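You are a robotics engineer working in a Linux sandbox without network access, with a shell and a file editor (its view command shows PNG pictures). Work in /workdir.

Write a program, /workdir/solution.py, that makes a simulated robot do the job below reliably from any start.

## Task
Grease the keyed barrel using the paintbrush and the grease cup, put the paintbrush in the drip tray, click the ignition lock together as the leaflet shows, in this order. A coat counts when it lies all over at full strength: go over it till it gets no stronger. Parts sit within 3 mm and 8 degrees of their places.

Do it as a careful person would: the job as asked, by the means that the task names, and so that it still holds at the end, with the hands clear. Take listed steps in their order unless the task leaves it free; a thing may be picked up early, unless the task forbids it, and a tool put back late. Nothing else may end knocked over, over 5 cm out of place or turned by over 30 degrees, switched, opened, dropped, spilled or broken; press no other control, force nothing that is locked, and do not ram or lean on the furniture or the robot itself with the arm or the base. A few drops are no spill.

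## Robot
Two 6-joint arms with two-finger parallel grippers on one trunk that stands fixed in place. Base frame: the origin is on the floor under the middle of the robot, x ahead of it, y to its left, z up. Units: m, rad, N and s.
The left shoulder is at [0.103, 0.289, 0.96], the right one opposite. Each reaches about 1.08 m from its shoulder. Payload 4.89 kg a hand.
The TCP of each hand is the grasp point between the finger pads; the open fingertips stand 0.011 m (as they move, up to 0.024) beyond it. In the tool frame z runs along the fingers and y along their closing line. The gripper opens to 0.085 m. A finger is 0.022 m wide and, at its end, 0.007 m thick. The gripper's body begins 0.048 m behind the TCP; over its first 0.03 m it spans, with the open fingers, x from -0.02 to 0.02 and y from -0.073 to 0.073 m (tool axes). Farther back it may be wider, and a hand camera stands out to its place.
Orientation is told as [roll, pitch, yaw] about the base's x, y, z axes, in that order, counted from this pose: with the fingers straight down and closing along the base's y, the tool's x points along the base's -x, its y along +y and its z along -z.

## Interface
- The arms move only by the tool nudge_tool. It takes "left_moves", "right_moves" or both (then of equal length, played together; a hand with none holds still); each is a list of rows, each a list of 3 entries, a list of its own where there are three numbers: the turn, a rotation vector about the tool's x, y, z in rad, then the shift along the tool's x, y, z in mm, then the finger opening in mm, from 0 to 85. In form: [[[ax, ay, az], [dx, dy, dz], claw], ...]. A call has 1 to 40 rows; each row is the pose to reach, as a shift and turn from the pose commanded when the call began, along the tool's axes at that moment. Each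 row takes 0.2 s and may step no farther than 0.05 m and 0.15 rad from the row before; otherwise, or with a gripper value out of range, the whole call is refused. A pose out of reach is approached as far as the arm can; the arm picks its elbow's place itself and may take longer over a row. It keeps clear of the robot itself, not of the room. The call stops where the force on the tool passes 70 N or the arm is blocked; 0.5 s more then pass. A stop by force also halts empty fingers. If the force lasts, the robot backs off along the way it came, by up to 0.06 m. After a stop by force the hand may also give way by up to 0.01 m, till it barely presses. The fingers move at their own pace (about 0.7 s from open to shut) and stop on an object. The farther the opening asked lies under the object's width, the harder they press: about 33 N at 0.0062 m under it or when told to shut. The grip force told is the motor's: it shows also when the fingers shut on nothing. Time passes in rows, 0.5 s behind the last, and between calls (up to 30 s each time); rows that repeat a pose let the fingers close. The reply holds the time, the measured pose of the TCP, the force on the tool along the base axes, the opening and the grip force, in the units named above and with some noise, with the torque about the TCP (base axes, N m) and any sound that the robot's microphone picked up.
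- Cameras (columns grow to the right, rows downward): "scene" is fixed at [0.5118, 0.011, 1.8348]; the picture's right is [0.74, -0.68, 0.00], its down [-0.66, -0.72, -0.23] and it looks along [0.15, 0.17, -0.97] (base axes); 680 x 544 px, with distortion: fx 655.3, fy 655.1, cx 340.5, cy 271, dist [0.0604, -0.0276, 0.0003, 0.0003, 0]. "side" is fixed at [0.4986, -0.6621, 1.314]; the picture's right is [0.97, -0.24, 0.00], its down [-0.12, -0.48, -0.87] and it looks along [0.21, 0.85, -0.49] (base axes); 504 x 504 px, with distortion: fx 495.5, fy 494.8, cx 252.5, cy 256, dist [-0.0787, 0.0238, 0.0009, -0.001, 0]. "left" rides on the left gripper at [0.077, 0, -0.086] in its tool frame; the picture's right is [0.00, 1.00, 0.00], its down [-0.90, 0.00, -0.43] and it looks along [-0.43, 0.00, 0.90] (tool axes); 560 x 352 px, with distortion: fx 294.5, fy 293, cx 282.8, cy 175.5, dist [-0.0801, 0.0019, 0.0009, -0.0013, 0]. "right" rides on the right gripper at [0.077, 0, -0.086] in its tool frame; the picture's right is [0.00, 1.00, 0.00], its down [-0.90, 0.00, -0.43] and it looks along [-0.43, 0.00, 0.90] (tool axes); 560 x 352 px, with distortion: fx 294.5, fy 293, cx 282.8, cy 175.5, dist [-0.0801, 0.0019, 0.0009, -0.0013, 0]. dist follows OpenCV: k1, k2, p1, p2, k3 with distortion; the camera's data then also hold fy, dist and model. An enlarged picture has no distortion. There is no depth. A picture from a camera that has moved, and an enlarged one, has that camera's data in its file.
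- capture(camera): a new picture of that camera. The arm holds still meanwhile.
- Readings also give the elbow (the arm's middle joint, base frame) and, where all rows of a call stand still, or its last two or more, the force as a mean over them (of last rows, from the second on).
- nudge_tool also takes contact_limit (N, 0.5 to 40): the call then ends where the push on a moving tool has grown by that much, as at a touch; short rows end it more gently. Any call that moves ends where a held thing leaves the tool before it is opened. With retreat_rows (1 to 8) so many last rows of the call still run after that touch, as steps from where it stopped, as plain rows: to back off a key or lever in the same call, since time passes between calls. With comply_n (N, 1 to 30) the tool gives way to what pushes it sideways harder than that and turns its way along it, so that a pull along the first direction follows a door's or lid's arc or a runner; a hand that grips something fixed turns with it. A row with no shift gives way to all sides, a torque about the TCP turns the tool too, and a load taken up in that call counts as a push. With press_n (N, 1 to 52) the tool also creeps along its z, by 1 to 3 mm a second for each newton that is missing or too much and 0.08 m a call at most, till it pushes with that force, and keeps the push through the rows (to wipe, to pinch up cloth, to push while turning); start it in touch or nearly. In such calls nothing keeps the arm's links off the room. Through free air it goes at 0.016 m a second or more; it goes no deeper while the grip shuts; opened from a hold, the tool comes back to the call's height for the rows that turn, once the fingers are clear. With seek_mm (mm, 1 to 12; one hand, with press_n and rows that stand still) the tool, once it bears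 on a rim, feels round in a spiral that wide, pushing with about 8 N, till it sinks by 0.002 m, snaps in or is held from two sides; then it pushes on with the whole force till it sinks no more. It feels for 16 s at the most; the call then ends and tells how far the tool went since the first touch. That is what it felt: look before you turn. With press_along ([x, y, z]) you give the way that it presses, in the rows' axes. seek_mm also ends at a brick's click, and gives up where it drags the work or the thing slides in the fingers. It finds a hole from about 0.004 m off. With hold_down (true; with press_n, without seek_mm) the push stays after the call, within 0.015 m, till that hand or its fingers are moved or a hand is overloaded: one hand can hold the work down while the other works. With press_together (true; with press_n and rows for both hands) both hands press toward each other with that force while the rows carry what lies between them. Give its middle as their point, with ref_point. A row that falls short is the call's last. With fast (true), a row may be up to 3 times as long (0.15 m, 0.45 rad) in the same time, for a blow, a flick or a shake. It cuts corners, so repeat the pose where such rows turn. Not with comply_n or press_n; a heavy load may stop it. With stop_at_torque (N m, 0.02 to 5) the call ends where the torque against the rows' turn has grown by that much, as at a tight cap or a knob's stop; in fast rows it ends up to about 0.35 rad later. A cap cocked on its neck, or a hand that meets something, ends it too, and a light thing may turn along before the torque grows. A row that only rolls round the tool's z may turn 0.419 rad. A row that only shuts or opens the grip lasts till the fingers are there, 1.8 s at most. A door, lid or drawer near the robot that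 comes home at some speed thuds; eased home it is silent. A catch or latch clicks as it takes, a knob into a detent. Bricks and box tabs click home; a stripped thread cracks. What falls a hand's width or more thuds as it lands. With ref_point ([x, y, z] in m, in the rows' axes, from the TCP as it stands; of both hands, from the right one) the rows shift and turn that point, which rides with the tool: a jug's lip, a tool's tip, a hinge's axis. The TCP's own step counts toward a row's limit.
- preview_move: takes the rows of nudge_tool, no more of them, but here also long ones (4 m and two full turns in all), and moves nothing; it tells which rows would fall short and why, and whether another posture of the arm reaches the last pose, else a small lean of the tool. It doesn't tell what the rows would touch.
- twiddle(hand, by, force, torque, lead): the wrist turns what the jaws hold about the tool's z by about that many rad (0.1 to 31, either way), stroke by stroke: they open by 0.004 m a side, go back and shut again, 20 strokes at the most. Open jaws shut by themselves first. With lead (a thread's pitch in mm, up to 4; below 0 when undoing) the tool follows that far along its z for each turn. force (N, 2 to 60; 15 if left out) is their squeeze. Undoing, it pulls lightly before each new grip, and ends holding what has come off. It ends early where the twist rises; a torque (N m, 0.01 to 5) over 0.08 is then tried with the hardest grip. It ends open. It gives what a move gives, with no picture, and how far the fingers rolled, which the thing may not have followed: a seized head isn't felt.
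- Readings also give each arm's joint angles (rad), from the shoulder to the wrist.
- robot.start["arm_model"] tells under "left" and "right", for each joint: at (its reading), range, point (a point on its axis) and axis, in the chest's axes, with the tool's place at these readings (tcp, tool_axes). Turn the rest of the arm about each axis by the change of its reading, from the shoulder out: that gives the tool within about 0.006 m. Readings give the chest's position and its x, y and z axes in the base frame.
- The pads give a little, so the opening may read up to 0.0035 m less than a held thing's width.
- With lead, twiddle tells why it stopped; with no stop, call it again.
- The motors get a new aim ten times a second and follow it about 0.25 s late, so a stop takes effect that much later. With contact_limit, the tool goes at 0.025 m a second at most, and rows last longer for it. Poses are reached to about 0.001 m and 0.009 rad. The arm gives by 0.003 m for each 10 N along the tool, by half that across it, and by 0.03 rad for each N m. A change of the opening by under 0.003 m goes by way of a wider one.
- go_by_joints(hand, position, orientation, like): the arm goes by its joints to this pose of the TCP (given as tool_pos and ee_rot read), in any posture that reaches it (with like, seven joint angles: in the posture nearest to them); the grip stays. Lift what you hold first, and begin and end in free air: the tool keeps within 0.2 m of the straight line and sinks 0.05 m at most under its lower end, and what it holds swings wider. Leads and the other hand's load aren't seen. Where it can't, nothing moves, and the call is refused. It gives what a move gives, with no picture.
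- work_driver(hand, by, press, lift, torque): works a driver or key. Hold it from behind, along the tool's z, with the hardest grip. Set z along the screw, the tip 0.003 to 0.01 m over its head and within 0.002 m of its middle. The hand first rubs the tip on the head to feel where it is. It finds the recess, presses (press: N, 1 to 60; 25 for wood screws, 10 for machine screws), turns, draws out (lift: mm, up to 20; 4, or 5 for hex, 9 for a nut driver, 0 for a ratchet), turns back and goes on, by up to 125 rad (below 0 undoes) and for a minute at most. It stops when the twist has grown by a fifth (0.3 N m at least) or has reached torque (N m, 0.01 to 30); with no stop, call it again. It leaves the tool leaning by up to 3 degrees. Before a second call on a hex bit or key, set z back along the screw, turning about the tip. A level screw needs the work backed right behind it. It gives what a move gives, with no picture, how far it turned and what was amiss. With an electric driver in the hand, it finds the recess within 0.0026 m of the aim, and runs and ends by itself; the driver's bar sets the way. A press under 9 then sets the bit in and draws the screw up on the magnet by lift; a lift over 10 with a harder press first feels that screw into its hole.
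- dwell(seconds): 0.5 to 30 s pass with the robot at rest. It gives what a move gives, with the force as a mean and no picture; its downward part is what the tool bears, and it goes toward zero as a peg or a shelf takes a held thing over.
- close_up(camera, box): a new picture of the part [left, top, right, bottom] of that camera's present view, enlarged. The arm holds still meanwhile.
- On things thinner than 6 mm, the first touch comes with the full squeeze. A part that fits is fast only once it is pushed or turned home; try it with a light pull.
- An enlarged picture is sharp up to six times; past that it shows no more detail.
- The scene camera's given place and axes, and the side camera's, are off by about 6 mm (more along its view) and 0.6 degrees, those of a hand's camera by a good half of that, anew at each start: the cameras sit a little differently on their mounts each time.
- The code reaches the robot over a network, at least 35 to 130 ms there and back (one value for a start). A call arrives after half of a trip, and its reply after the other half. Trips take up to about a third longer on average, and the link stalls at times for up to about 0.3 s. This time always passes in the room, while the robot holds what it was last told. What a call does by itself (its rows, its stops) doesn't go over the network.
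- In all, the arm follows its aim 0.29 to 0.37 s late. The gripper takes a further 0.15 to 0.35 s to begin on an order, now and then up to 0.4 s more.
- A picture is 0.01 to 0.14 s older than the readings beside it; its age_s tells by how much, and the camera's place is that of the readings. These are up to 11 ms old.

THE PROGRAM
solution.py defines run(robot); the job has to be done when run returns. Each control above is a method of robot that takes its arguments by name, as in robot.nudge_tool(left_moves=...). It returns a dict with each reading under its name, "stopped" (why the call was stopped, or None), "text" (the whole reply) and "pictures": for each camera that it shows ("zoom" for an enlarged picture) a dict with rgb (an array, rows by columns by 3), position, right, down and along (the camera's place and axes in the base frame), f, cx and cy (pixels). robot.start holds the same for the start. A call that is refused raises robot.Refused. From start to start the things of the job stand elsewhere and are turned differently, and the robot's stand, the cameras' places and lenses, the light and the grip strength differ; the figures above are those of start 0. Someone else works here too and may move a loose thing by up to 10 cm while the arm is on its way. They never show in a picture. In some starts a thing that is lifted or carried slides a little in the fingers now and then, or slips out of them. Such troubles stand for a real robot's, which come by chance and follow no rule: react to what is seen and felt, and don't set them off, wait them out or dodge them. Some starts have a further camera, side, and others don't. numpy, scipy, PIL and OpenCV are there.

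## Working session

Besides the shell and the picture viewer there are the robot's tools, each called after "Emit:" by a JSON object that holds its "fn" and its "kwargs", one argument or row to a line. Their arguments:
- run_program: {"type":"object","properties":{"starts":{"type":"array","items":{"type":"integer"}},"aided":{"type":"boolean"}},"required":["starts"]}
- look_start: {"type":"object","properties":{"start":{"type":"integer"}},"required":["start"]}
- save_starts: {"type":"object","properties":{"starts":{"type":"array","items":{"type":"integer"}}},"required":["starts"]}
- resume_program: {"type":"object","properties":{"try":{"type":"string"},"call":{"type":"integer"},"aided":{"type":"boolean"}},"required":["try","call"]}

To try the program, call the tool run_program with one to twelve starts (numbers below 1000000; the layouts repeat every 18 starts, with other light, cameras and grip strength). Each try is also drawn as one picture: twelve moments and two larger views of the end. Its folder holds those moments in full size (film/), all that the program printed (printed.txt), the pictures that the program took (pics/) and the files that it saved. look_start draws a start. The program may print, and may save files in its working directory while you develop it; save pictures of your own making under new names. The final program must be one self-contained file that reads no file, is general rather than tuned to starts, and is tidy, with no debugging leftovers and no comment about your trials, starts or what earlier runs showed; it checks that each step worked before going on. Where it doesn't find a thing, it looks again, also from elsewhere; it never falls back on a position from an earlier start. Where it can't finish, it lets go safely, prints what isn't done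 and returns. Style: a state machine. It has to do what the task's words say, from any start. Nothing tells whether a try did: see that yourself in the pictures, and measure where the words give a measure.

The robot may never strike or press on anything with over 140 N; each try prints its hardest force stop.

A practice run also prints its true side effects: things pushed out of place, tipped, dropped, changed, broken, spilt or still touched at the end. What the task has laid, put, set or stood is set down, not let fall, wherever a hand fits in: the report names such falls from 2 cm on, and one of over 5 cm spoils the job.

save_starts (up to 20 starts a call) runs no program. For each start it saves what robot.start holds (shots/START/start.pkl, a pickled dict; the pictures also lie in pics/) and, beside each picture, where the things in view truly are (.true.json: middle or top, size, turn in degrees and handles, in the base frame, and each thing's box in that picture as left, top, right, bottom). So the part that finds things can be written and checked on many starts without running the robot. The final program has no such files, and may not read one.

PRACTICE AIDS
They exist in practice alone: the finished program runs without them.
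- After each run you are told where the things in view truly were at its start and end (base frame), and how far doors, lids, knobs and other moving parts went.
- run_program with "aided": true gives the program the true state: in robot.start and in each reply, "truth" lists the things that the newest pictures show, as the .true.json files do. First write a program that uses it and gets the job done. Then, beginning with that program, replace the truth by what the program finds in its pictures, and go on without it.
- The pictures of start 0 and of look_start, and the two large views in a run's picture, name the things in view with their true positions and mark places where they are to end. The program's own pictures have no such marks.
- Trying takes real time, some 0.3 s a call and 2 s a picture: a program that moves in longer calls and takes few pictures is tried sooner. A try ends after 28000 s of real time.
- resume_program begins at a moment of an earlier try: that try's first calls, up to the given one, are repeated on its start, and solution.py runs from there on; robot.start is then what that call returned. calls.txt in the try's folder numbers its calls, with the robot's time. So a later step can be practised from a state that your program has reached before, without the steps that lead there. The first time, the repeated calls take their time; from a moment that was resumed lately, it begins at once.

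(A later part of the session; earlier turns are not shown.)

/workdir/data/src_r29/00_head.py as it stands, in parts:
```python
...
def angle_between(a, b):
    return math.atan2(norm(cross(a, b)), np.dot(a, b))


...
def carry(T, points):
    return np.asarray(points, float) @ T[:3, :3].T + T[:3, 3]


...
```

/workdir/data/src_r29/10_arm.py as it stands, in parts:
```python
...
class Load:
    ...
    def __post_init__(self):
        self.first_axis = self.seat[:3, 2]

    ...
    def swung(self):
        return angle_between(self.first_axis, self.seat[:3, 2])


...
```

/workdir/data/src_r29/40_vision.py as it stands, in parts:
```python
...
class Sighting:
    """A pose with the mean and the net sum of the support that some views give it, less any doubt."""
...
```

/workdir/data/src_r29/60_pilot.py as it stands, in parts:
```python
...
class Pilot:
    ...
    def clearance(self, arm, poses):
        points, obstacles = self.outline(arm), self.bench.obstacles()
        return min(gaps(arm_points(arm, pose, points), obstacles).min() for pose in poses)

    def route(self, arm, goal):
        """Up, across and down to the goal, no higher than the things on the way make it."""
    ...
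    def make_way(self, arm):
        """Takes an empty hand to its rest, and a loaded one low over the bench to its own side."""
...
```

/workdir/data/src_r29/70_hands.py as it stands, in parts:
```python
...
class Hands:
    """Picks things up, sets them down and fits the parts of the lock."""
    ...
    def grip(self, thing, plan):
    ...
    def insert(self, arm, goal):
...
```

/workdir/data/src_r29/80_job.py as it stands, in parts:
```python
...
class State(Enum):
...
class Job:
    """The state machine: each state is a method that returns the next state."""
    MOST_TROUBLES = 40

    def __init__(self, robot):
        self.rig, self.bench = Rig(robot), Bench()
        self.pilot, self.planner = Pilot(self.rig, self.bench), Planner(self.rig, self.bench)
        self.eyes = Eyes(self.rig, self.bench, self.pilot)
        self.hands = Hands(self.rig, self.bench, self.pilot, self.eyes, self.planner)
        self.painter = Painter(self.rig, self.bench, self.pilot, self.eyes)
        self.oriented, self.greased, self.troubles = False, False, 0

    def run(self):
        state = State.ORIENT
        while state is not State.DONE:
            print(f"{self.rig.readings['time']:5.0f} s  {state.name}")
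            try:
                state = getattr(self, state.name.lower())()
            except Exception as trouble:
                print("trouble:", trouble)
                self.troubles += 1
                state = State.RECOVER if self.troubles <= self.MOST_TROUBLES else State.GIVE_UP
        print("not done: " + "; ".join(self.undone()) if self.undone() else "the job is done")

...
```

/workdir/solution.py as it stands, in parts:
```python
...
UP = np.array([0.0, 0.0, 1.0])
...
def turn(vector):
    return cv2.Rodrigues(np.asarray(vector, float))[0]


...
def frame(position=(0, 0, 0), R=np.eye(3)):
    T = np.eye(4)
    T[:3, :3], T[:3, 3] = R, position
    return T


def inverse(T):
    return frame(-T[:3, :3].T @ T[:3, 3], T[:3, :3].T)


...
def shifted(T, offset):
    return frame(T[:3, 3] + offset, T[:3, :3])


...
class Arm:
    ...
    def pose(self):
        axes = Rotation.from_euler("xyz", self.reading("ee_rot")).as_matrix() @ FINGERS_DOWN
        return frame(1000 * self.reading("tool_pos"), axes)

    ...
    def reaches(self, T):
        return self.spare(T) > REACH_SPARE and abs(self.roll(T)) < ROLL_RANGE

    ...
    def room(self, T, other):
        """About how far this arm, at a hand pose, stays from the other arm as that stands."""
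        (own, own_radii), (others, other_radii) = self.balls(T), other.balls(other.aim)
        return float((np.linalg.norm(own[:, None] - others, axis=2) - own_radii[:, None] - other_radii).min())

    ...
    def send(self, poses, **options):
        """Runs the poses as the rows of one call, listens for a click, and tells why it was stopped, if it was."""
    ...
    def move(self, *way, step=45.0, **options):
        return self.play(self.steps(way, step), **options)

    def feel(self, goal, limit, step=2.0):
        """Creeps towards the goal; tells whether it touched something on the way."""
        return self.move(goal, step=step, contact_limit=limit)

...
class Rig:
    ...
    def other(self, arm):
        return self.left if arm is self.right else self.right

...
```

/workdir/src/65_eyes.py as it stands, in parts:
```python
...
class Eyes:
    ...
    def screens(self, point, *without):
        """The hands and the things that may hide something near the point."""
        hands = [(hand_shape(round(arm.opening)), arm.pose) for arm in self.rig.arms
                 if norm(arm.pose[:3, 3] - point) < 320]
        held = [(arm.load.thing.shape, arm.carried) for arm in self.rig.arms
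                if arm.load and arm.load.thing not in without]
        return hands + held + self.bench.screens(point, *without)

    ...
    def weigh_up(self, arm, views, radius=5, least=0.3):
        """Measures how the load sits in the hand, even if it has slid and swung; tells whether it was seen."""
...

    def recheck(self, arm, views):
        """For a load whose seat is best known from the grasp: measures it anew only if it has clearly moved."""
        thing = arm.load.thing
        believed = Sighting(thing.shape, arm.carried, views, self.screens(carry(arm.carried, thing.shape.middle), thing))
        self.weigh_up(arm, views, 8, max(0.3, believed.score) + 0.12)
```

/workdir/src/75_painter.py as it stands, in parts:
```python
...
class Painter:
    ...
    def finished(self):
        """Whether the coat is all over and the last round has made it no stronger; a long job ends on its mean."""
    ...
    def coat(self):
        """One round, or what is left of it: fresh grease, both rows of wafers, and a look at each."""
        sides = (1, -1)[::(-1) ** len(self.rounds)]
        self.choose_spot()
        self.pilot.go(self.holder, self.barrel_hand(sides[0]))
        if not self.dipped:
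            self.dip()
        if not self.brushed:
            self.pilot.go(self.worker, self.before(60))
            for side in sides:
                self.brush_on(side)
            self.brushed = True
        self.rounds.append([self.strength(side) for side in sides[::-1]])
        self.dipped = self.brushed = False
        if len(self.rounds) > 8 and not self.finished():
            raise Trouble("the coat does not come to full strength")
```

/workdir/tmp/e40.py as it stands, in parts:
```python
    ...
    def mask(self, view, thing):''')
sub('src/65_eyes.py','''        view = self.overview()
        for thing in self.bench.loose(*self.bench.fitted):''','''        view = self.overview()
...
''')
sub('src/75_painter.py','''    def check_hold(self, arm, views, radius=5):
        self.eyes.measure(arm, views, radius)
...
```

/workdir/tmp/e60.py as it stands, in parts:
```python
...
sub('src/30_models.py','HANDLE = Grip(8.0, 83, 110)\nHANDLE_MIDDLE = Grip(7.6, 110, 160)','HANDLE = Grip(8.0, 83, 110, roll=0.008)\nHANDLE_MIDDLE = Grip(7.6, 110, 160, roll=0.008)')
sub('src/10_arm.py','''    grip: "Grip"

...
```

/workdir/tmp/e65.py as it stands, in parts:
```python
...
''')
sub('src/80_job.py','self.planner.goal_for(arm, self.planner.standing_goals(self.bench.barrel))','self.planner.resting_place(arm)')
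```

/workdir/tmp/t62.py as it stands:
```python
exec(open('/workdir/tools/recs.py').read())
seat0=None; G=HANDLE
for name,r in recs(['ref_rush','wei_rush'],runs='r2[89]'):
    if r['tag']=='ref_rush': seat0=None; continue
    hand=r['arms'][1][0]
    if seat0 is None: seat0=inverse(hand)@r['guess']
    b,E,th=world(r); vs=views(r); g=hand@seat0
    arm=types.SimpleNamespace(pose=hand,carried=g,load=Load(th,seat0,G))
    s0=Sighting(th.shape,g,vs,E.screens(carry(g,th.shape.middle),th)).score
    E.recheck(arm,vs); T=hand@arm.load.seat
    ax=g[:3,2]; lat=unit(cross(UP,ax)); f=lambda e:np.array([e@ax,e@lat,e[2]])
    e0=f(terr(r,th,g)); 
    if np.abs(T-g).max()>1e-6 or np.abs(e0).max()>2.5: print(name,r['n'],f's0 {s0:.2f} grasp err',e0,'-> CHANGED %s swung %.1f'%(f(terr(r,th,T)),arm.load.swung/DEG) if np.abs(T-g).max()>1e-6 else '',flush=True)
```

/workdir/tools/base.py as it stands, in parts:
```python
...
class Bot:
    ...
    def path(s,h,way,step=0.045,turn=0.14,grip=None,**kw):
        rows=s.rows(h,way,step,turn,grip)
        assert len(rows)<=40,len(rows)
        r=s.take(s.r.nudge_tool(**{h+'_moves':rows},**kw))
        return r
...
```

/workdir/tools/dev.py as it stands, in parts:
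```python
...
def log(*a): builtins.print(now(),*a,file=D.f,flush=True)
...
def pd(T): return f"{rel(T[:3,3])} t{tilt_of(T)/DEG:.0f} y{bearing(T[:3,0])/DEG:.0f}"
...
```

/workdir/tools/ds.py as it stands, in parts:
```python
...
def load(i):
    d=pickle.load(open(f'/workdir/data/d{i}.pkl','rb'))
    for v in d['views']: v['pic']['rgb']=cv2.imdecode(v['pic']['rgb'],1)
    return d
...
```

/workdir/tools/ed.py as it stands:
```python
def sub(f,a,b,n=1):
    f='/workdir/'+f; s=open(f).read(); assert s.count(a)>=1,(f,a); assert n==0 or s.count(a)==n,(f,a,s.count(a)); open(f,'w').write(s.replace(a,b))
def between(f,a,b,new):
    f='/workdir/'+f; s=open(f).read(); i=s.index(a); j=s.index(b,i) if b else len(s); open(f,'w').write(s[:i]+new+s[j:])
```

```bash
cd /workdir; export OMP_NUM_THREADS=1; cat > tmp/e41.py <<'E'
import sys; sys.path.insert(0,'/workdir/tools')
from ed import *
sub('src/10_arm.py','self.first_axis = self.seat[:3, 2]','self.as_grasped = self.seat')
sub('src/10_arm.py','angle_between(self.first_axis, self.seat[:3, 2])','angle_between(self.as_grasped[:3, 2], self.seat[:3, 2])')
between('src/65_eyes.py','    def recheck(self, arm, views):','max(0.3, believed.score) + 0.12)\n','''    def recheck(self, arm, views):
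        """For a load whose seat is best known from the grasp: measures it anew only if it has clearly moved."""
        thing, arm.load.seat = arm.load.thing, arm.load.as_grasped
        unmoved = Sighting(thing.shape, arm.carried, views, self.screens(carry(arm.carried, thing.shape.middle), thing))
        self.weigh_up(arm, views, 8, max(0.4, unmoved.score + 0.2))
''')
sub('src/75_painter.py','if len(self.rounds) > 8 and not self.finished():','if len(self.rounds) % 4 == 0 and not self.finished():')
sub('src/75_painter.py','"the coat does not come to full strength"','"the coat does not come to full strength with this hold"')
sub('src/80_job.py','''    MOST_TROUBLES = 40
''','''    MOST_TROUBLES, MOST_SECONDS = 40, 5000
''')
sub('src/80_job.py','''                state = State.RECOVER if self.troubles <= self.MOST_TROUBLES else State.GIVE_UP
''','''                hopeless = self.troubles > self.MOST_TROUBLES or self.rig.readings["time"] > self.MOST_SECONDS
                state = State.GIVE_UP if hopeless else State.RECOVER
''')
E
cat tools/ed.py; python3 tmp/e41.py; tail -12 src/65_eyes.py; tools/build.sh tools/dev.py; timeout 550 python3 tmp/t62.py | grep CHANGED
```

```text
def sub(f,a,b,n=1):
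    f='/workdir/'+f; s=open(f).read(); assert s.count(a)>=1,(f,a); assert n==0 or s.count(a)==n,(f,a,s.count(a)); open(f,'w').write(s.replace(a,b))
def between(f,a,b,new):
    f='/workdir/'+f; s=open(f).read(); i=s.index(a); j=s.index(b,i) if b else len(s); open(f,'w').write(s[:i]+new+s[j:])

    def measure(self, arm, views):
        if not self.weigh_up(arm, views):
            raise Trouble(f"the {arm.load.thing.name} is not seen in the {arm.side} hand")

    def recheck(self, arm, views):
        """For a load whose seat is best known from the grasp: measures it anew only if it has clearly moved."""
        thing, arm.load.seat = arm.load.thing, arm.load.as_grasped
        unmoved = Sighting(thing.shape, arm.carried, views, self.screens(carry(arm.carried, thing.shape.middle), thing))
        self.weigh_up(arm, views, 8, max(0.4, unmoved.score + 0.2))
max(0.3, believed.score) + 0.12)
Traceback (most recent call last):
  File "<string>", line 1, in <module>
    compile(open('solution.py').read(),'s','exec')
    ~~~~~~~^^^^^^^^^^^^^^^^^^^^^^^^^^^^^^^^^^^^^^^
  File "s", line 1730
    max(0.3, believed.score) + 0.12)
                                   ^
SyntaxError: unmatched ')'
Traceback (most recent call last):
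  File "/workdir/tmp/t62.py", line 1, in <module>
    exec(open('/workdir/tools/recs.py').read())
    ~~~~^^^^^^^^^^^^^^^^^^^^^^^^^^^^^^^^^^^^^^^
  File "<string>", line 2, in <module>
  File "/workdir/src/65_eyes.py", line 259
    max(0.3, believed.score) + 0.12)
                                   ^
SyntaxError: unmatched ')'
```

```bash
cd /workdir; export OMP_NUM_THREADS=1; sed -i '/^max(0.3, believed.score) + 0.12)$/d' src/65_eyes.py; tail -4 src/65_eyes.py | cat -A | cut -c1-80; tools/build.sh tools/dev.py; timeout 550 python3 tmp/t62.py | grep CHANGED; grep -h "slipped" data/r2[6-9]/log*.txt | sed 's/.*trouble: //' | sort | uniq -c
```

```text
        thing, arm.load.seat = arm.load.thing, arm.load.as_grasped$
        unmoved = Sighting(thing.shape, arm.carried, views, self.screens(carry(a
        self.weigh_up(arm, views, 8, max(0.4, unmoved.score + 0.2))$
$
r28/32 330 s0 0.27 grasp err [ 2.8  0.3 -0.5] -> CHANGED [ 4.3  5.2 -5.3] swung 0.3
r29/51 115 s0 0.39 grasp err [ 0.3 -0.4 -0.6] -> CHANGED [0.8 0.4 1.3] swung 0.9
r29/52 91 s0 0.13 grasp err [ 2.1  0.  -0.8] -> CHANGED [-1.9  0.2  4.2] swung 0.4
r29/52 150 s0 0.28 grasp err [-0.9 -0.1 -0.6] -> CHANGED [ 0.6 -0.8 -1.3] swung 1.7
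      1 the detent ring slipped out of the left hand
      1 the ignition housing slipped out of the left hand
     41 the keyed barrel slipped out of the left hand
      1 the switch base slipped out of the left hand
```

```bash
cd /workdir; export OMP_NUM_THREADS=1; sed -i 's/max(0.4, unmoved.score + 0.2)/max(0.45, unmoved.score + 0.2)/' src/65_eyes.py; sed -i '$d' src/65_eyes.py; tail -3 src/65_eyes.py; head -3 src/70_hands.py; tail -2 src/60_pilot.py | cat -A | cut -c1-60
cat > tools/chaos.py <<'E'

TROUBLES=20; LIMIT=1900
def setup(job):
    import os
    seed=int(abs(job.rig.left.pose[:3,3].sum()*1000+job.rig.scene.lens['f']*100))%100000
    rng=np.random.default_rng(seed); log('seed',seed,os.getcwd())
    job.greased=True
    names=[t.name for t in (job.bench.brush,*job.bench.parts)]
    drop=set(rng.choice(names,3,replace=False)); skip=set(rng.choice(names[4:],1))
    log('chaos drop',drop,'skip',skip)
    _hover=Hands.hover
    def hover(s,arm,goal):
        th=arm.load.thing
        if th.name in drop:
            drop.discard(th.name)
            way=s.pilot.route(arm,shifted(goal@inverse(arm.load.seat),40*UP))
            way=way[:max(2,int(len(way)*rng.uniform(.2,.8)))]
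            o=s.rig.other(arm)
            if min(arm.room(p,o) for p in way)<25: s.pilot.make_way(o)
            arm.move(*way)
            if th is not s.bench.brush:
                for _ in range(20):
                    T=shifted(arm.aim,25*UP)@frame(R=turn([0,rng.uniform(-1,1),0]))
                    if arm.reaches(T) and s.pilot.clearance(arm,[T])>8 and -T[2,2]>.5: arm.move(T); break
            log('CHAOS drop',th.name,pd(arm.carried))
            arm.jaw=arm.load.grip.span+6; arm.send([arm.aim]*4); arm.jaw=0; arm.send([arm.aim]*5); arm.send([arm.aim]*3)
            log('CHAOS no drop')
        return _hover(s,arm,goal)
    Hands.hover=hover
    _push=Hands.push_home
    def push(s,arm,goal,hand):
        if arm.load.thing.name in skip:
            skip.clear(); arm.feel(shifted(hand,-3*UP),2,step=1.0); log('CHAOS skip press',arm.clicked); return True
        return _push(s,arm,goal,hand)
    Hands.push_home=push
E
echo >> src/65_eyes.py; tail -c 200 src/65_eyes.py | cat -A | tail -3; cp tools/dev.py tmp/devc.py; cat tools/chaos.py >> tmp/devc.py; tools/build.sh tmp/devc.py; grep -n -B3 "handling things" solution.py
```

```text
        thing, arm.load.seat = arm.load.thing, arm.load.as_grasped
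        unmoved = Sighting(thing.shape, arm.carried, views, self.screens(carry(arm.carried, thing.shape.middle), thing))
        self.weigh_up(arm, views, 8, max(0.45, unmoved.score + 0.2))
# ---------------------------------------------------------------- handling things

DOWN = 3.0      # a part that is this near its place has passed every rim
            arm.move(*self.route(arm, goal), step=49.0)$
$
        unmoved = Sighting(thing.shape, arm.carried, views, self.screens(carry(arm.carried, thing.shape.middle), thing))$
        self.weigh_up(arm, views, 8, max(0.45, unmoved.score + 0.2))$
$
1728-        unmoved = Sighting(thing.shape, arm.carried, views, self.screens(carry(arm.carried, thing.shape.middle), thing))
1729-        self.weigh_up(arm, views, 8, max(0.45, unmoved.score + 0.2))
1730-
1731:# ---------------------------------------------------------------- handling things
```

Emit:
{"fn": "run_program", "kwargs": {
  "starts": [1,2,3,4,6,7,9,10,12,13,17,51],
  "aided": true
}}

```text
start 1: the program ran to its end; ended at 882 s after 408 calls; force stops 0; side effects: none; picture: runs/030_start1/film.png
truly, at the start (base frame, m): paintbrush middle [0.741, -0.044, 0.765], turned 90.0 degrees; keyed barrel middle [0.722, 0.118, 0.77], turned -64.0 degrees; grease cup middle [0.834, -0.182, 0.766], turned 36.0 degrees; drip tray top [0.964, -0.053, 0.744], turned -94.0 degrees; switch base middle [0.858, 0.197, 0.76], turned 22.0 degrees; contact rotor middle [0.8, -0.03, 0.749], turned 121.0 degrees; detent ring middle [0.847, 0.081, 0.754], turned -160.0 degrees; ignition housing middle [0.731, 0.273, 0.761], turned 21.0 degrees; face cap middle [0.827, 0.317, 0.745], turned 93.0 degrees
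truly, at the end (base frame, m): paintbrush middle [0.959, -0.055, 0.748], turned -94.0 degrees; keyed barrel middle [0.866, 0.034, 0.808], turned 91.0 degrees; grease cup middle [0.834, -0.182, 0.766], turned 36.0 degrees; drip tray top [0.959, -0.053, 0.744], turned -95.0 degrees; switch base middle [0.858, 0.033, 0.762], turned -89.0 degrees; contact rotor middle [0.865, 0.033, 0.773], turned 111.0 degrees; detent ring middle [0.865, 0.033, 0.778], turned -32.0 degrees; ignition housing middle [0.866, 0.034, 0.79], turned 91.0 degrees; face cap middle [0.866, 0.034, 0.808], turned 127.0 degrees
 373.5 #156 trouble: the detent ring slipped out of the left hand
 598.4 #262 trouble: the face cap slipped out of the left hand
 626.7 #277 trouble: the face cap is no longer where it was
 742.1 #341 trouble: the keyed barrel slipped out of the left hand
 881.1 #408 the job is done cpu 268s calls 408

start 2: the program ran to its end; ended at 1491 s after 658 calls; force stops 0; side effects: none; picture: runs/030_start2/film.png
truly, at the start (base frame, m): paintbrush middle [0.691, -0.144, 0.765], turned 90.0 degrees; keyed barrel middle [0.647, 0.075, 0.77], turned -141.0 degrees; grease cup middle [0.808, -0.236, 0.766], turned -142.0 degrees; drip tray top [0.931, -0.12, 0.744], turned 93.0 degrees; switch base middle [0.655, 0.233, 0.752], turned 49.0 degrees; contact rotor middle [0.924, 0.086, 0.749], turned 7.0 degrees; detent ring middle [0.863, 0.218, 0.75], turned -159.0 degrees; ignition housing middle [0.822, 0.125, 0.769], turned 179.0 degrees; face cap middle [0.666, -0.165, 0.752], turned 18.0 degrees
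truly, at the end (base frame, m): paintbrush middle [0.932, -0.122, 0.747], turned -87.0 degrees; keyed barrel middle [0.647, 0.075, 0.77], turned -141.0 degrees; grease cup middle [0.808, -0.236, 0.766], turned -142.0 degrees; drip tray top [0.931, -0.12, 0.744], turned 93.0 degrees; switch base middle [0.808, -0.067, 0.762], turned -89.0 degrees; contact rotor middle [0.815, -0.066, 0.773], turned 2.0 degrees; detent ring middle [0.662, 1.449, 0.744], turned -160.0 degrees; ignition housing middle [0.822, 0.125, 0.769], turned 179.0 degrees; face cap middle [0.666, -0.165, 0.752], turned 18.0 degrees
 196.3 #68  trouble: the paintbrush slipped out of the right hand
 343.0 #137 trouble: the contact rotor is no longer where it was
 390.6 #161 trouble: the contact rotor slipped out of the left hand
 514.2 #214 trouble: the detent ring slipped out of the left hand
 562.9 #237 trouble: the right hand did not get hold of the detent ring
 680.0 #283 trouble: the right hand did not get hold of the detent ring
 732.7 #307 trouble: the right hand did not get hold of the detent ring
 781.4 #331 trouble: the right hand did not get hold of the detent ring
 831.4 #355 trouble: the right hand did not get hold of the detent ring
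 946.4 #399 trouble: the right hand did not get hold of the detent ring
 994.6 #422 trouble: the right hand did not get hold of the detent ring
1041.2 #445 trouble: the right hand did not get hold of the detent ring
1089.2 #469 trouble: the right hand did not get hold of the detent ring
1136.8 #493 trouble: the right hand did not get hold of the detent ring
1187.7 #516 trouble: the right hand did not get hold of the detent ring
1240.8 #540 trouble: the right hand did not get hold of the detent ring
1286.5 #562 trouble: the right hand did not get hold of the detent ring
1336.7 #586 trouble: the right hand did not get hold of the detent ring
1385.4 #608 trouble: the right hand did not get hold of the detent ring
1433.0 #632 trouble: the right hand did not get hold of the detent ring
1483.3 #655 trouble: the right hand did not get hold of the detent ring
1491.2 #658 not done: fitting the detent ring; fitting the ignition housing; fitting the face cap; fitting the keyed barrel cpu 396s calls 658

start 3: the program ran to its end; ended at 1019 s after 449 calls; force stops 0; side effects: none; picture: runs/030_start3/film.png
truly, at the start (base frame, m): paintbrush middle [0.691, 0.006, 0.765], turned 90.0 degrees; keyed barrel middle [0.933, 0.249, 0.77], turned -116.0 degrees; grease cup middle [0.806, -0.107, 0.766], turned -90.0 degrees; drip tray top [0.918, -0.007, 0.744], turned -90.0 degrees; switch base middle [0.638, -0.019, 0.752], turned -167.0 degrees; contact rotor middle [0.832, -0.057, 0.751], turned -8.0 degrees; detent ring middle [0.639, 0.188, 0.744], turned 150.0 degrees; ignition housing middle [0.659, 0.306, 0.761], turned 52.0 degrees; face cap middle [0.76, 0.106, 0.751], turned -177.0 degrees
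truly, at the end (base frame, m): paintbrush middle [0.915, -0.004, 0.748], turned 90.0 degrees; keyed barrel middle [0.816, 0.082, 0.808], turned 91.0 degrees; grease cup middle [0.806, -0.107, 0.766], turned -90.0 degrees; drip tray top [0.913, -0.007, 0.744], turned -92.0 degrees; switch base middle [0.809, 0.082, 0.762], turned -90.0 degrees; contact rotor middle [0.816, 0.083, 0.773], turned -161.0 degrees; detent ring middle [0.816, 0.083, 0.778], turned -68.0 degrees; ignition housing middle [0.816, 0.082, 0.79], turned 91.0 degrees; face cap middle [0.816, 0.082, 0.808], turned -132.0 degrees
 225.1 #78  trouble: the paintbrush slipped out of the right hand
 325.7 #125 trouble: the switch base slipped out of the left hand
 821.2 #355 trouble: the keyed barrel slipped out of the left hand
 875.4 #379 trouble: the keyed barrel slipped out of the left hand
1018.4 #449 the job is done cpu 235s calls 449

start 4: the program ran to its end; ended at 1911 s after 515 calls; force stops 0; side effects: none; picture: runs/030_start4/film.png
truly, at the start (base frame, m): paintbrush middle [0.641, -0.094, 0.765], turned 90.0 degrees; keyed barrel middle [0.912, 0.188, 0.77], turned -105.0 degrees; grease cup middle [0.737, -0.204, 0.766], turned 131.0 degrees; drip tray top [0.868, -0.107, 0.744], turned -90.0 degrees; switch base middle [0.735, 0.216, 0.76], turned 62.0 degrees; contact rotor middle [0.641, 0.19, 0.749], turned 10.0 degrees; detent ring middle [0.868, 0.122, 0.744], turned -5.0 degrees; ignition housing middle [0.594, 0.126, 0.761], turned -101.0 degrees; face cap middle [0.805, -0.046, 0.755], turned -5.0 degrees
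truly, at the end (base frame, m): paintbrush middle [0.641, -0.105, 0.766], turned 90.0 degrees; keyed barrel middle [0.912, 0.188, 0.77], turned -105.0 degrees; grease cup middle [0.737, -0.204, 0.766], turned 131.0 degrees; drip tray top [0.872, -0.106, 0.744], turned -90.0 degrees; switch base middle [0.758, -0.017, 0.762], turned -91.0 degrees; contact rotor middle [0.764, -0.017, 0.773], turned -4.0 degrees; detent ring middle [0.764, -0.017, 0.778], turned -27.0 degrees; ignition housing middle [0.862, 0.029, 0.766], turned -76.0 degrees; face cap middle [0.807, -0.054, 0.755], turned 1.0 degrees; drip tray middle [0.872, -0.106, 0.747], turned -90.0 degrees; ignition lock leaflet middle [1.067, -0.013, 0.873], turned -97.0 degrees; blue work t-shirt middle [0.915, -0.487, 0.748]; black lever middle [0.866, 0.301, 0.759], turned -90.0 degrees; red lever middle [0.928, 0.301, 0.759], turned -90.0 degrees; blue lever middle [0.99, 0.301, 0.759], turned -90.0 degrees; lever key middle [1.036, 0.293, 0.784], turned -90.0 degrees
 417.9 #183 trouble: the ignition housing slipped out of the left hand
 620.4 #226 trouble: the ignition housing is no longer where it was
 768.9 #265 trouble: the right hand did not get hold of the ignition housing
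 948.0 #304 trouble: the ignition housing is no longer where it was
1225.9 #363 trouble: the ignition housing is not to be found
1553.3 #430 trouble: the ignition housing is not to be found
1748.2 #483 trouble: the ignition housing cannot be taken where it lies
TIME LIMIT cpu 942s calls 515

start 6: the program ran to its end; ended at 1663 s after 600 calls; force stops 0; side effects: none; picture: runs/030_start6/film.png
truly, at the start (base frame, m): paintbrush middle [0.741, -0.044, 0.765], turned 90.0 degrees; keyed barrel middle [0.67, -0.024, 0.77], turned -138.0 degrees; grease cup middle [0.833, -0.142, 0.766], turned -10.0 degrees; drip tray top [0.964, -0.054, 0.744], turned -98.0 degrees; switch base middle [0.688, 0.097, 0.752], turned -88.0 degrees; contact rotor middle [0.898, -0.047, 0.751], turned 87.0 degrees; detent ring middle [0.781, 0.052, 0.744], turned 177.0 degrees; ignition housing middle [0.881, 0.174, 0.769], turned 25.0 degrees; face cap middle [0.725, 0.185, 0.745], turned 25.0 degrees
truly, at the end (base frame, m): paintbrush middle [0.965, -0.056, 0.748], turned -98.0 degrees; keyed barrel middle [0.67, -0.024, 0.77], turned -138.0 degrees; grease cup middle [0.833, -0.142, 0.766], turned -10.0 degrees; drip tray top [0.961, -0.053, 0.744], turned -99.0 degrees; switch base middle [0.859, 0.033, 0.762], turned -90.0 degrees; contact rotor middle [0.867, 0.034, 0.773], turned -116.0 degrees; detent ring middle [0.866, 0.034, 0.778], turned 142.0 degrees; ignition housing middle [0.867, 0.033, 0.79], turned 90.0 degrees; face cap middle [0.773, 0.023, 0.75], turned -78.0 degrees
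 309.6 #124 trouble: the contact rotor slipped out of the right hand
 383.8 #154 trouble: the contact rotor cannot be taken where it lies
 530.1 #192 trouble: the left hand did not get hold of the contact rotor
 856.9 #342 trouble: the face cap slipped out of the left hand
 901.6 #357 trouble: the face cap is no longer where it was
 946.3 #372 trouble: the face cap is no longer where it was
 996.4 #387 trouble: the face cap is no longer where it was
1044.7 #402 trouble: the face cap is no longer where it was
1094.1 #417 trouble: the face cap is no longer where it was
1143.3 #432 trouble: the face cap is no longer where it was
1190.9 #447 trouble: the face cap is no longer where it was
1238.7 #462 trouble: the face cap is no longer where it was
1285.9 #477 trouble: the face cap has moved
1332.5 #492 trouble: the face cap is no longer where it was
1379.5 #507 trouble: the face cap is no longer where it was
1422.2 #522 trouble: the face cap is no longer where it was
1468.6 #537 trouble: the face cap is no longer where it was
1518.8 #552 trouble: the face cap is no longer where it was
1562.3 #567 trouble: the face cap is no longer where it was
1609.8 #582 trouble: the face cap is no longer where it was
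1654.9 #597 trouble: the face cap is no longer where it was
1662.9 #600 not done: fitting the face cap; fitting the keyed barrel cpu 822s calls 600

start 7: the program ran to its end; ended at 1902 s after 653 calls; force stops 0; side effects: none; picture: runs/030_start7/film.png
truly, at the start (base frame, m): paintbrush middle [0.641, -0.044, 0.765], turned 90.0 degrees; keyed barrel middle [0.806, 0.082, 0.78], turned -54.0 degrees; grease cup middle [0.772, -0.148, 0.766], turned -81.0 degrees; drip tray top [0.874, -0.048, 0.744], turned -91.0 degrees; switch base middle [0.777, -0.017, 0.762], turned -77.0 degrees; contact rotor middle [0.791, 0.223, 0.757], turned 45.0 degrees; detent ring middle [0.683, 0.054, 0.744], turned 71.0 degrees; ignition housing middle [0.884, 0.168, 0.761], turned -108.0 degrees; face cap middle [0.65, 0.184, 0.745], turned -164.0 degrees
truly, at the end (base frame, m): paintbrush middle [0.874, -0.047, 0.748], turned 88.0 degrees; keyed barrel middle [0.777, 0.072, 0.757], turned 100.0 degrees; grease cup middle [0.717, -0.137, 0.766], turned -83.0 degrees; drip tray top [0.876, -0.048, 0.744], turned -91.0 degrees; switch base middle [0.758, 0.032, 0.762], turned -90.0 degrees; contact rotor middle [0.765, 0.032, 0.773], turned 35.0 degrees; detent ring middle [0.831, 0.061, 0.753], turned -27.0 degrees; ignition housing middle [0.884, 0.168, 0.761], turned -108.0 degrees; face cap middle [0.65, 0.184, 0.745], turned -164.0 degrees; drip tray middle [0.876, -0.048, 0.747], turned -91.0 degrees; black lever middle [0.866, 0.351, 0.759], turned -90.0 degrees; white lever middle [0.866, 0.427, 0.759], turned -90.0 degrees; red lever middle [0.928, 0.351, 0.759], turned -90.0 degrees; green lever middle [0.928, 0.427, 0.759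], turned -90.0 degrees; blue lever middle [0.99, 0.351, 0.759], turned -90.0 degrees; ignition lock leaflet middle [1.065, 0.076, 0.873], turned -80.0 degrees
 273.9 #106 trouble: the switch base slipped out of the right hand
 468.5 #198 trouble: the detent ring slipped out of the right hand
 582.3 #243 trouble: the right hand did not get hold of the detent ring
 665.5 #277 trouble: the detent ring cannot be taken where it lies
 764.8 #307 trouble: the detent ring cannot be taken where it lies
 862.8 #337 trouble: the detent ring cannot be taken where it lies
 973.6 #371 trouble: the detent ring cannot be taken where it lies
1085.3 #405 trouble: the detent ring cannot be taken where it lies
1185.0 #435 trouble: the detent ring cannot be taken where it lies
1298.1 #469 trouble: the detent ring cannot be taken where it lies
1408.3 #503 trouble: the detent ring cannot be taken where it lies
1506.7 #533 trouble: the detent ring cannot be taken where it lies
1605.2 #563 trouble: the detent ring cannot be taken where it lies
1715.5 #597 trouble: the detent ring cannot be taken where it lies
1824.1 #631 trouble: the detent ring cannot be taken where it lies
TIME LIMIT cpu 1166s calls 653

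start 9: the program ran to its end; ended at 989 s after 464 calls; force stops 0; side effects: none; picture: runs/030_start9/film.png
truly, at the start (base frame, m): paintbrush middle [0.691, -0.094, 0.765], turned 90.0 degrees; keyed barrel middle [0.883, 0.173, 0.778], turned -76.0 degrees; grease cup middle [0.773, -0.21, 0.766], turned -23.0 degrees; drip tray top [0.918, -0.107, 0.744], turned -90.0 degrees; switch base middle [0.681, 0.206, 0.752], turned 3.0 degrees; contact rotor middle [0.836, -0.095, 0.751], turned 7.0 degrees; detent ring middle [0.729, -0.028, 0.744], turned -132.0 degrees; ignition housing middle [0.634, 0.087, 0.761], turned 157.0 degrees; face cap middle [0.769, 0.237, 0.749], turned 29.0 degrees
truly, at the end (base frame, m): paintbrush middle [0.921, -0.109, 0.748], turned -90.0 degrees; keyed barrel middle [0.817, -0.017, 0.808], turned 88.0 degrees; grease cup middle [0.828, -0.208, 0.766], turned -22.0 degrees; drip tray top [0.918, -0.107, 0.744], turned -90.0 degrees; switch base middle [0.809, -0.017, 0.762], turned -91.0 degrees; contact rotor middle [0.817, -0.017, 0.773], turned -137.0 degrees; detent ring middle [0.816, -0.017, 0.778], turned -155.0 degrees; ignition housing middle [0.817, -0.017, 0.79], turned 88.0 degrees; face cap middle [0.817, -0.017, 0.808], turned 11.0 degrees
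 205.3 #71  trouble: the right arm did not arrive: it fell short
 304.9 #123 trouble: the switch base slipped out of the right hand
 422.9 #180 trouble: the contact rotor slipped out of the right hand
 468.1 #200 trouble: the left arm did not arrive: it fell short
 755.8 #336 trouble: the face cap slipped out of the left hand
 883.9 #403 trouble: the right arm did not arrive: it fell short
 988.5 #464 the job is done cpu 222s calls 464

start 10: the program ran to its end; ended at 806 s after 336 calls; force stops 0; side effects: ig brush was dropped, not set down; picture: runs/030_start10/film.png
truly, at the start (base frame, m): paintbrush middle [0.741, -0.044, 0.765], turned 90.0 degrees; keyed barrel middle [0.753, 0.115, 0.77], turned 2.0 degrees; grease cup middle [0.838, -0.165, 0.766], turned -89.0 degrees; drip tray top [0.986, -0.068, 0.744], turned -82.0 degrees; switch base middle [0.673, 0.058, 0.752], turned 145.0 degrees; contact rotor middle [0.736, 0.236, 0.749], turned 7.0 degrees; detent ring middle [0.797, 0.073, 0.744], turned -126.0 degrees; ignition housing middle [1.004, 0.186, 0.761], turned 13.0 degrees; face cap middle [0.879, -0.046, 0.752], turned -144.0 degrees
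truly, at the end (base frame, m): paintbrush middle [0.778, -0.049, 0.743], turned 94.0 degrees; keyed barrel middle [0.753, 0.115, 0.77], turned 2.0 degrees; grease cup middle [0.838, -0.165, 0.766], turned -89.0 degrees; drip tray top [0.986, -0.068, 0.744], turned -82.0 degrees; switch base middle [0.673, 0.058, 0.752], turned 145.0 degrees; contact rotor middle [0.736, 0.236, 0.749], turned 7.0 degrees; detent ring middle [0.797, 0.073, 0.744], turned -126.0 degrees; ignition housing middle [1.004, 0.186, 0.761], turned 13.0 degrees; face cap middle [0.879, -0.046, 0.752], turned -144.0 degrees
 206.9 #73  trouble: the paintbrush slipped out of the right hand
 232.1 #86  trouble: the paintbrush cannot be taken where it lies
 261.6 #99  trouble: the paintbrush cannot be taken where it lies
 291.7 #112 trouble: the paintbrush cannot be taken where it lies
 320.1 #125 trouble: the paintbrush cannot be taken where it lies
 347.7 #138 trouble: the paintbrush cannot be taken where it lies
 377.7 #151 trouble: the paintbrush cannot be taken where it lies
 407.9 #164 trouble: the paintbrush cannot be taken where it lies
 438.1 #177 trouble: the paintbrush cannot be taken where it lies
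 468.4 #190 trouble: the paintbrush cannot be taken where it lies
 497.2 #203 trouble: the paintbrush cannot be taken where it lies
 527.6 #216 trouble: the paintbrush cannot be taken where it lies
 557.2 #229 trouble: the paintbrush cannot be taken where it lies
 586.9 #242 trouble: the paintbrush cannot be taken where it lies
 615.6 #255 trouble: the paintbrush cannot be taken where it lies
 647.1 #268 trouble: the paintbrush cannot be taken where it lies
 676.9 #281 trouble: the paintbrush cannot be taken where it lies
 705.0 #294 trouble: the paintbrush cannot be taken where it lies
 734.6 #307 trouble: the paintbrush cannot be taken where it lies
 765.4 #320 trouble: the paintbrush cannot be taken where it lies
 794.2 #333 trouble: the paintbrush cannot be taken where it lies
 806.1 #336 not done: the brush in the drip tray; fitting the switch base; fitting the contact rotor; fitting the detent ring; fitting the ignition housing; fitting the face cap; fitting the keyed barrel cpu 300s calls 336

start 12: the program ran to its end; ended at 1902 s after 510 calls; force stops 0; side effects: none; picture: runs/030_start12/film.png
truly, at the start (base frame, m): paintbrush middle [0.691, 0.056, 0.765], turned 90.0 degrees; keyed barrel middle [0.649, 0.227, 0.77], turned 120.0 degrees; grease cup middle [0.813, -0.065, 0.766], turned -90.0 degrees; drip tray top [0.924, 0.041, 0.744], turned -94.0 degrees; switch base middle [0.658, 0.422, 0.752], turned 119.0 degrees; contact rotor middle [0.628, 0.071, 0.749], turned 129.0 degrees; detent ring middle [0.844, 0.195, 0.753], turned 173.0 degrees; ignition housing middle [0.934, 0.258, 0.761], turned 105.0 degrees; face cap middle [0.824, 0.438, 0.745], turned -21.0 degrees
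truly, at the end (base frame, m): paintbrush middle [0.921, 0.04, 0.748], turned -95.0 degrees; keyed barrel middle [0.649, 0.227, 0.77], turned 120.0 degrees; grease cup middle [0.813, -0.065, 0.766], turned -90.0 degrees; drip tray top [0.918, 0.041, 0.744], turned -94.0 degrees; switch base middle [0.809, 0.133, 0.762], turned -91.0 degrees; contact rotor middle [0.816, 0.133, 0.773], turned 139.0 degrees; detent ring middle [0.816, 0.133, 0.778], turned -49.0 degrees; ignition housing middle [0.899, 0.252, 0.76], turned 83.0 degrees; face cap middle [0.824, 0.438, 0.745], turned -21.0 degrees; drip tray middle [0.918, 0.041, 0.747], turned -94.0 degrees; blue work t-shirt middle [0.965, -0.337, 0.748]; ignition lock leaflet middle [1.096, 0.132, 0.873], turned -85.0 degrees
 249.6 #95  trouble: the switch base slipped out of the left hand
 465.9 #210 trouble: the ignition housing slipped out of the left hand
 767.6 #272 trouble: the ignition housing is not to be found
1046.3 #331 trouble: the ignition housing is not to be found
1375.9 #398 trouble: the ignition housing is not to be found
1572.1 #438 trouble: the ignition housing is no longer where it was
1728.7 #474 trouble: the ignition housing cannot be taken where it lies
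TIME LIMIT cpu 947s calls 510

start 13: the program ran to its end; ended at 1908 s after 776 calls; force stops 0; side effects: none; picture: runs/030_start13/film.png
truly, at the start (base frame, m): paintbrush middle [0.691, -0.144, 0.765], turned 90.0 degrees; keyed barrel middle [0.687, 0.14, 0.77], turned 6.0 degrees; grease cup middle [0.792, -0.237, 0.766], turned -54.0 degrees; drip tray top [0.949, -0.113, 0.744], turned -90.0 degrees; switch base middle [0.794, 0.062, 0.76], turned 11.0 degrees; contact rotor middle [0.648, -0.018, 0.749], turned 83.0 degrees; detent ring middle [0.797, 0.252, 0.744], turned -64.0 degrees; ignition housing middle [0.75, -0.059, 0.766], turned 132.0 degrees; face cap middle [0.633, -0.12, 0.745], turned 49.0 degrees
truly, at the end (base frame, m): paintbrush middle [0.946, -0.111, 0.747], turned 91.0 degrees; keyed barrel middle [0.687, 0.14, 0.77], turned 6.0 degrees; grease cup middle [0.784, -0.239, 0.766], turned -52.0 degrees; drip tray top [0.945, -0.113, 0.744], turned -89.0 degrees; switch base middle [0.808, -0.067, 0.762], turned -91.0 degrees; contact rotor middle [0.815, -0.066, 0.773], turned 80.0 degrees; detent ring middle [0.815, -0.066, 0.778], turned -121.0 degrees; ignition housing middle [0.815, -0.067, 0.79], turned 87.0 degrees; face cap middle [0.758, 0.048, 0.762], turned 124.0 degrees; drip tray middle [0.945, -0.113, 0.747], turned -89.0 degrees; ignition lock leaflet middle [1.12, -0.095, 0.873], turned -94.0 degrees; black lever middle [0.916, 0.251, 0.759], turned -90.0 degrees; red lever middle [0.978, 0.251, 0.759], turned -90.0 degrees; blue lever middle [1.04, 0.251, 0.759], turned -90.0 degrees; lever key middle [1.086, 0.243, 0.784], turned -90.0 degrees; white lever middle [0.916, 0.327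, 0.759], turned -90.0 degrees
 195.9 #74  trouble: the paintbrush slipped out of the right hand
 233.5 #90  trouble: the paintbrush has moved
 324.7 #138 trouble: the right hand did not get hold of the switch base
 377.2 #162 trouble: the switch base slipped out of the left hand
 675.7 #317 trouble: the face cap slipped out of the right hand
 861.5 #385 trouble: the face cap cannot be taken where it lies
 974.0 #431 trouble: the right hand did not get hold of the face cap
1018.2 #450 trouble: the left arm did not arrive: it fell short
1135.0 #495 trouble: the right hand did not get hold of the face cap
1301.9 #559 trouble: the face cap is not to be found
1390.0 #593 trouble: the face cap cannot be taken where it lies
1492.2 #623 trouble: the face cap cannot be taken where it lies
1606.5 #657 trouble: the face cap cannot be taken where it lies
1668.2 #685 trouble: the right hand did not get hold of the face cap
1806.8 #740 trouble: the face cap is not to be found
TIME LIMIT cpu 555s calls 776

start 17: the program ran to its end; ended at 1902 s after 502 calls; force stops 0; side effects: none; picture: runs/030_start17/film.png
truly, at the start (base frame, m): paintbrush middle [0.691, 0.006, 0.765], turned 90.0 degrees; keyed barrel middle [0.757, 0.026, 0.77], turned -133.0 degrees; grease cup middle [0.809, -0.111, 0.766], turned -108.0 degrees; drip tray top [0.918, -0.007, 0.744], turned -90.0 degrees; switch base middle [0.657, 0.188, 0.752], turned 139.0 degrees; contact rotor middle [0.684, 0.298, 0.749], turned -32.0 degrees; detent ring middle [0.722, 0.113, 0.744], turned 40.0 degrees; ignition housing middle [0.927, 0.276, 0.761], turned 80.0 degrees; face cap middle [0.808, 0.388, 0.745], turned -8.0 degrees
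truly, at the end (base frame, m): paintbrush middle [0.928, -0.008, 0.748], turned 90.0 degrees; keyed barrel middle [0.757, 0.026, 0.77], turned -133.0 degrees; grease cup middle [0.809, -0.111, 0.766], turned -108.0 degrees; drip tray top [0.918, -0.008, 0.744], turned -91.0 degrees; switch base middle [0.809, 0.084, 0.762], turned -90.0 degrees; contact rotor middle [0.817, 0.084, 0.773], turned -51.0 degrees; detent ring middle [0.817, 0.085, 0.778], turned 63.0 degrees; ignition housing middle [0.876, 0.081, 0.761], turned -12.0 degrees; face cap middle [0.808, 0.388, 0.745], turned -8.0 degrees
 425.0 #194 trouble: the ignition housing slipped out of the left hand
 700.2 #251 trouble: the ignition housing is not to be found
 898.7 #291 trouble: the ignition housing is no longer where it was
1154.2 #345 trouble: the ignition housing is not to be found
1350.9 #383 trouble: the ignition housing is no longer where it was
1501.3 #419 trouble: the ignition housing cannot be taken where it lies
1691.0 #457 trouble: the ignition housing is no longer where it was
1893.6 #499 trouble: the ignition housing is no longer where it was
TIME LIMIT cpu 1002s calls 502

start 51: the program ran to its end; ended at 740 s after 357 calls; force stops 0; side effects: none; picture: runs/030_start51/film.png
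truly, at the start (base frame, m): paintbrush middle [0.591, 0.006, 0.765], turned 90.0 degrees; keyed barrel middle [0.674, 0.126, 0.78], turned 31.0 degrees; grease cup middle [0.706, -0.092, 0.766], turned 34.0 degrees; drip tray top [0.861, 0.029, 0.744], turned -87.0 degrees; switch base middle [0.692, 0.424, 0.752], turned -145.0 degrees; contact rotor middle [0.572, 0.235, 0.749], turned 48.0 degrees; detent ring middle [0.723, 0.352, 0.744], turned -30.0 degrees; ignition housing middle [0.845, 0.254, 0.761], turned -84.0 degrees; face cap middle [0.682, 0.26, 0.753], turned -135.0 degrees
truly, at the end (base frame, m): paintbrush middle [0.864, 0.028, 0.747], turned 92.0 degrees; keyed barrel middle [0.715, 0.082, 0.808], turned 90.0 degrees; grease cup middle [0.706, -0.092, 0.766], turned 34.0 degrees; drip tray top [0.861, 0.029, 0.744], turned -87.0 degrees; switch base middle [0.708, 0.082, 0.762], turned -90.0 degrees; contact rotor middle [0.715, 0.082, 0.773], turned 31.0 degrees; detent ring middle [0.715, 0.082, 0.778], turned -42.0 degrees; ignition housing middle [0.715, 0.082, 0.79], turned -90.0 degrees; face cap middle [0.715, 0.082, 0.808], turned -75.0 degrees
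 217.7 #78  trouble: the paintbrush slipped out of the left hand
 307.3 #127 trouble: the switch base slipped out of the left hand
 477.5 #211 trouble: the detent ring slipped out of the left hand
 739.5 #357 the job is done cpu 173s calls 357
```

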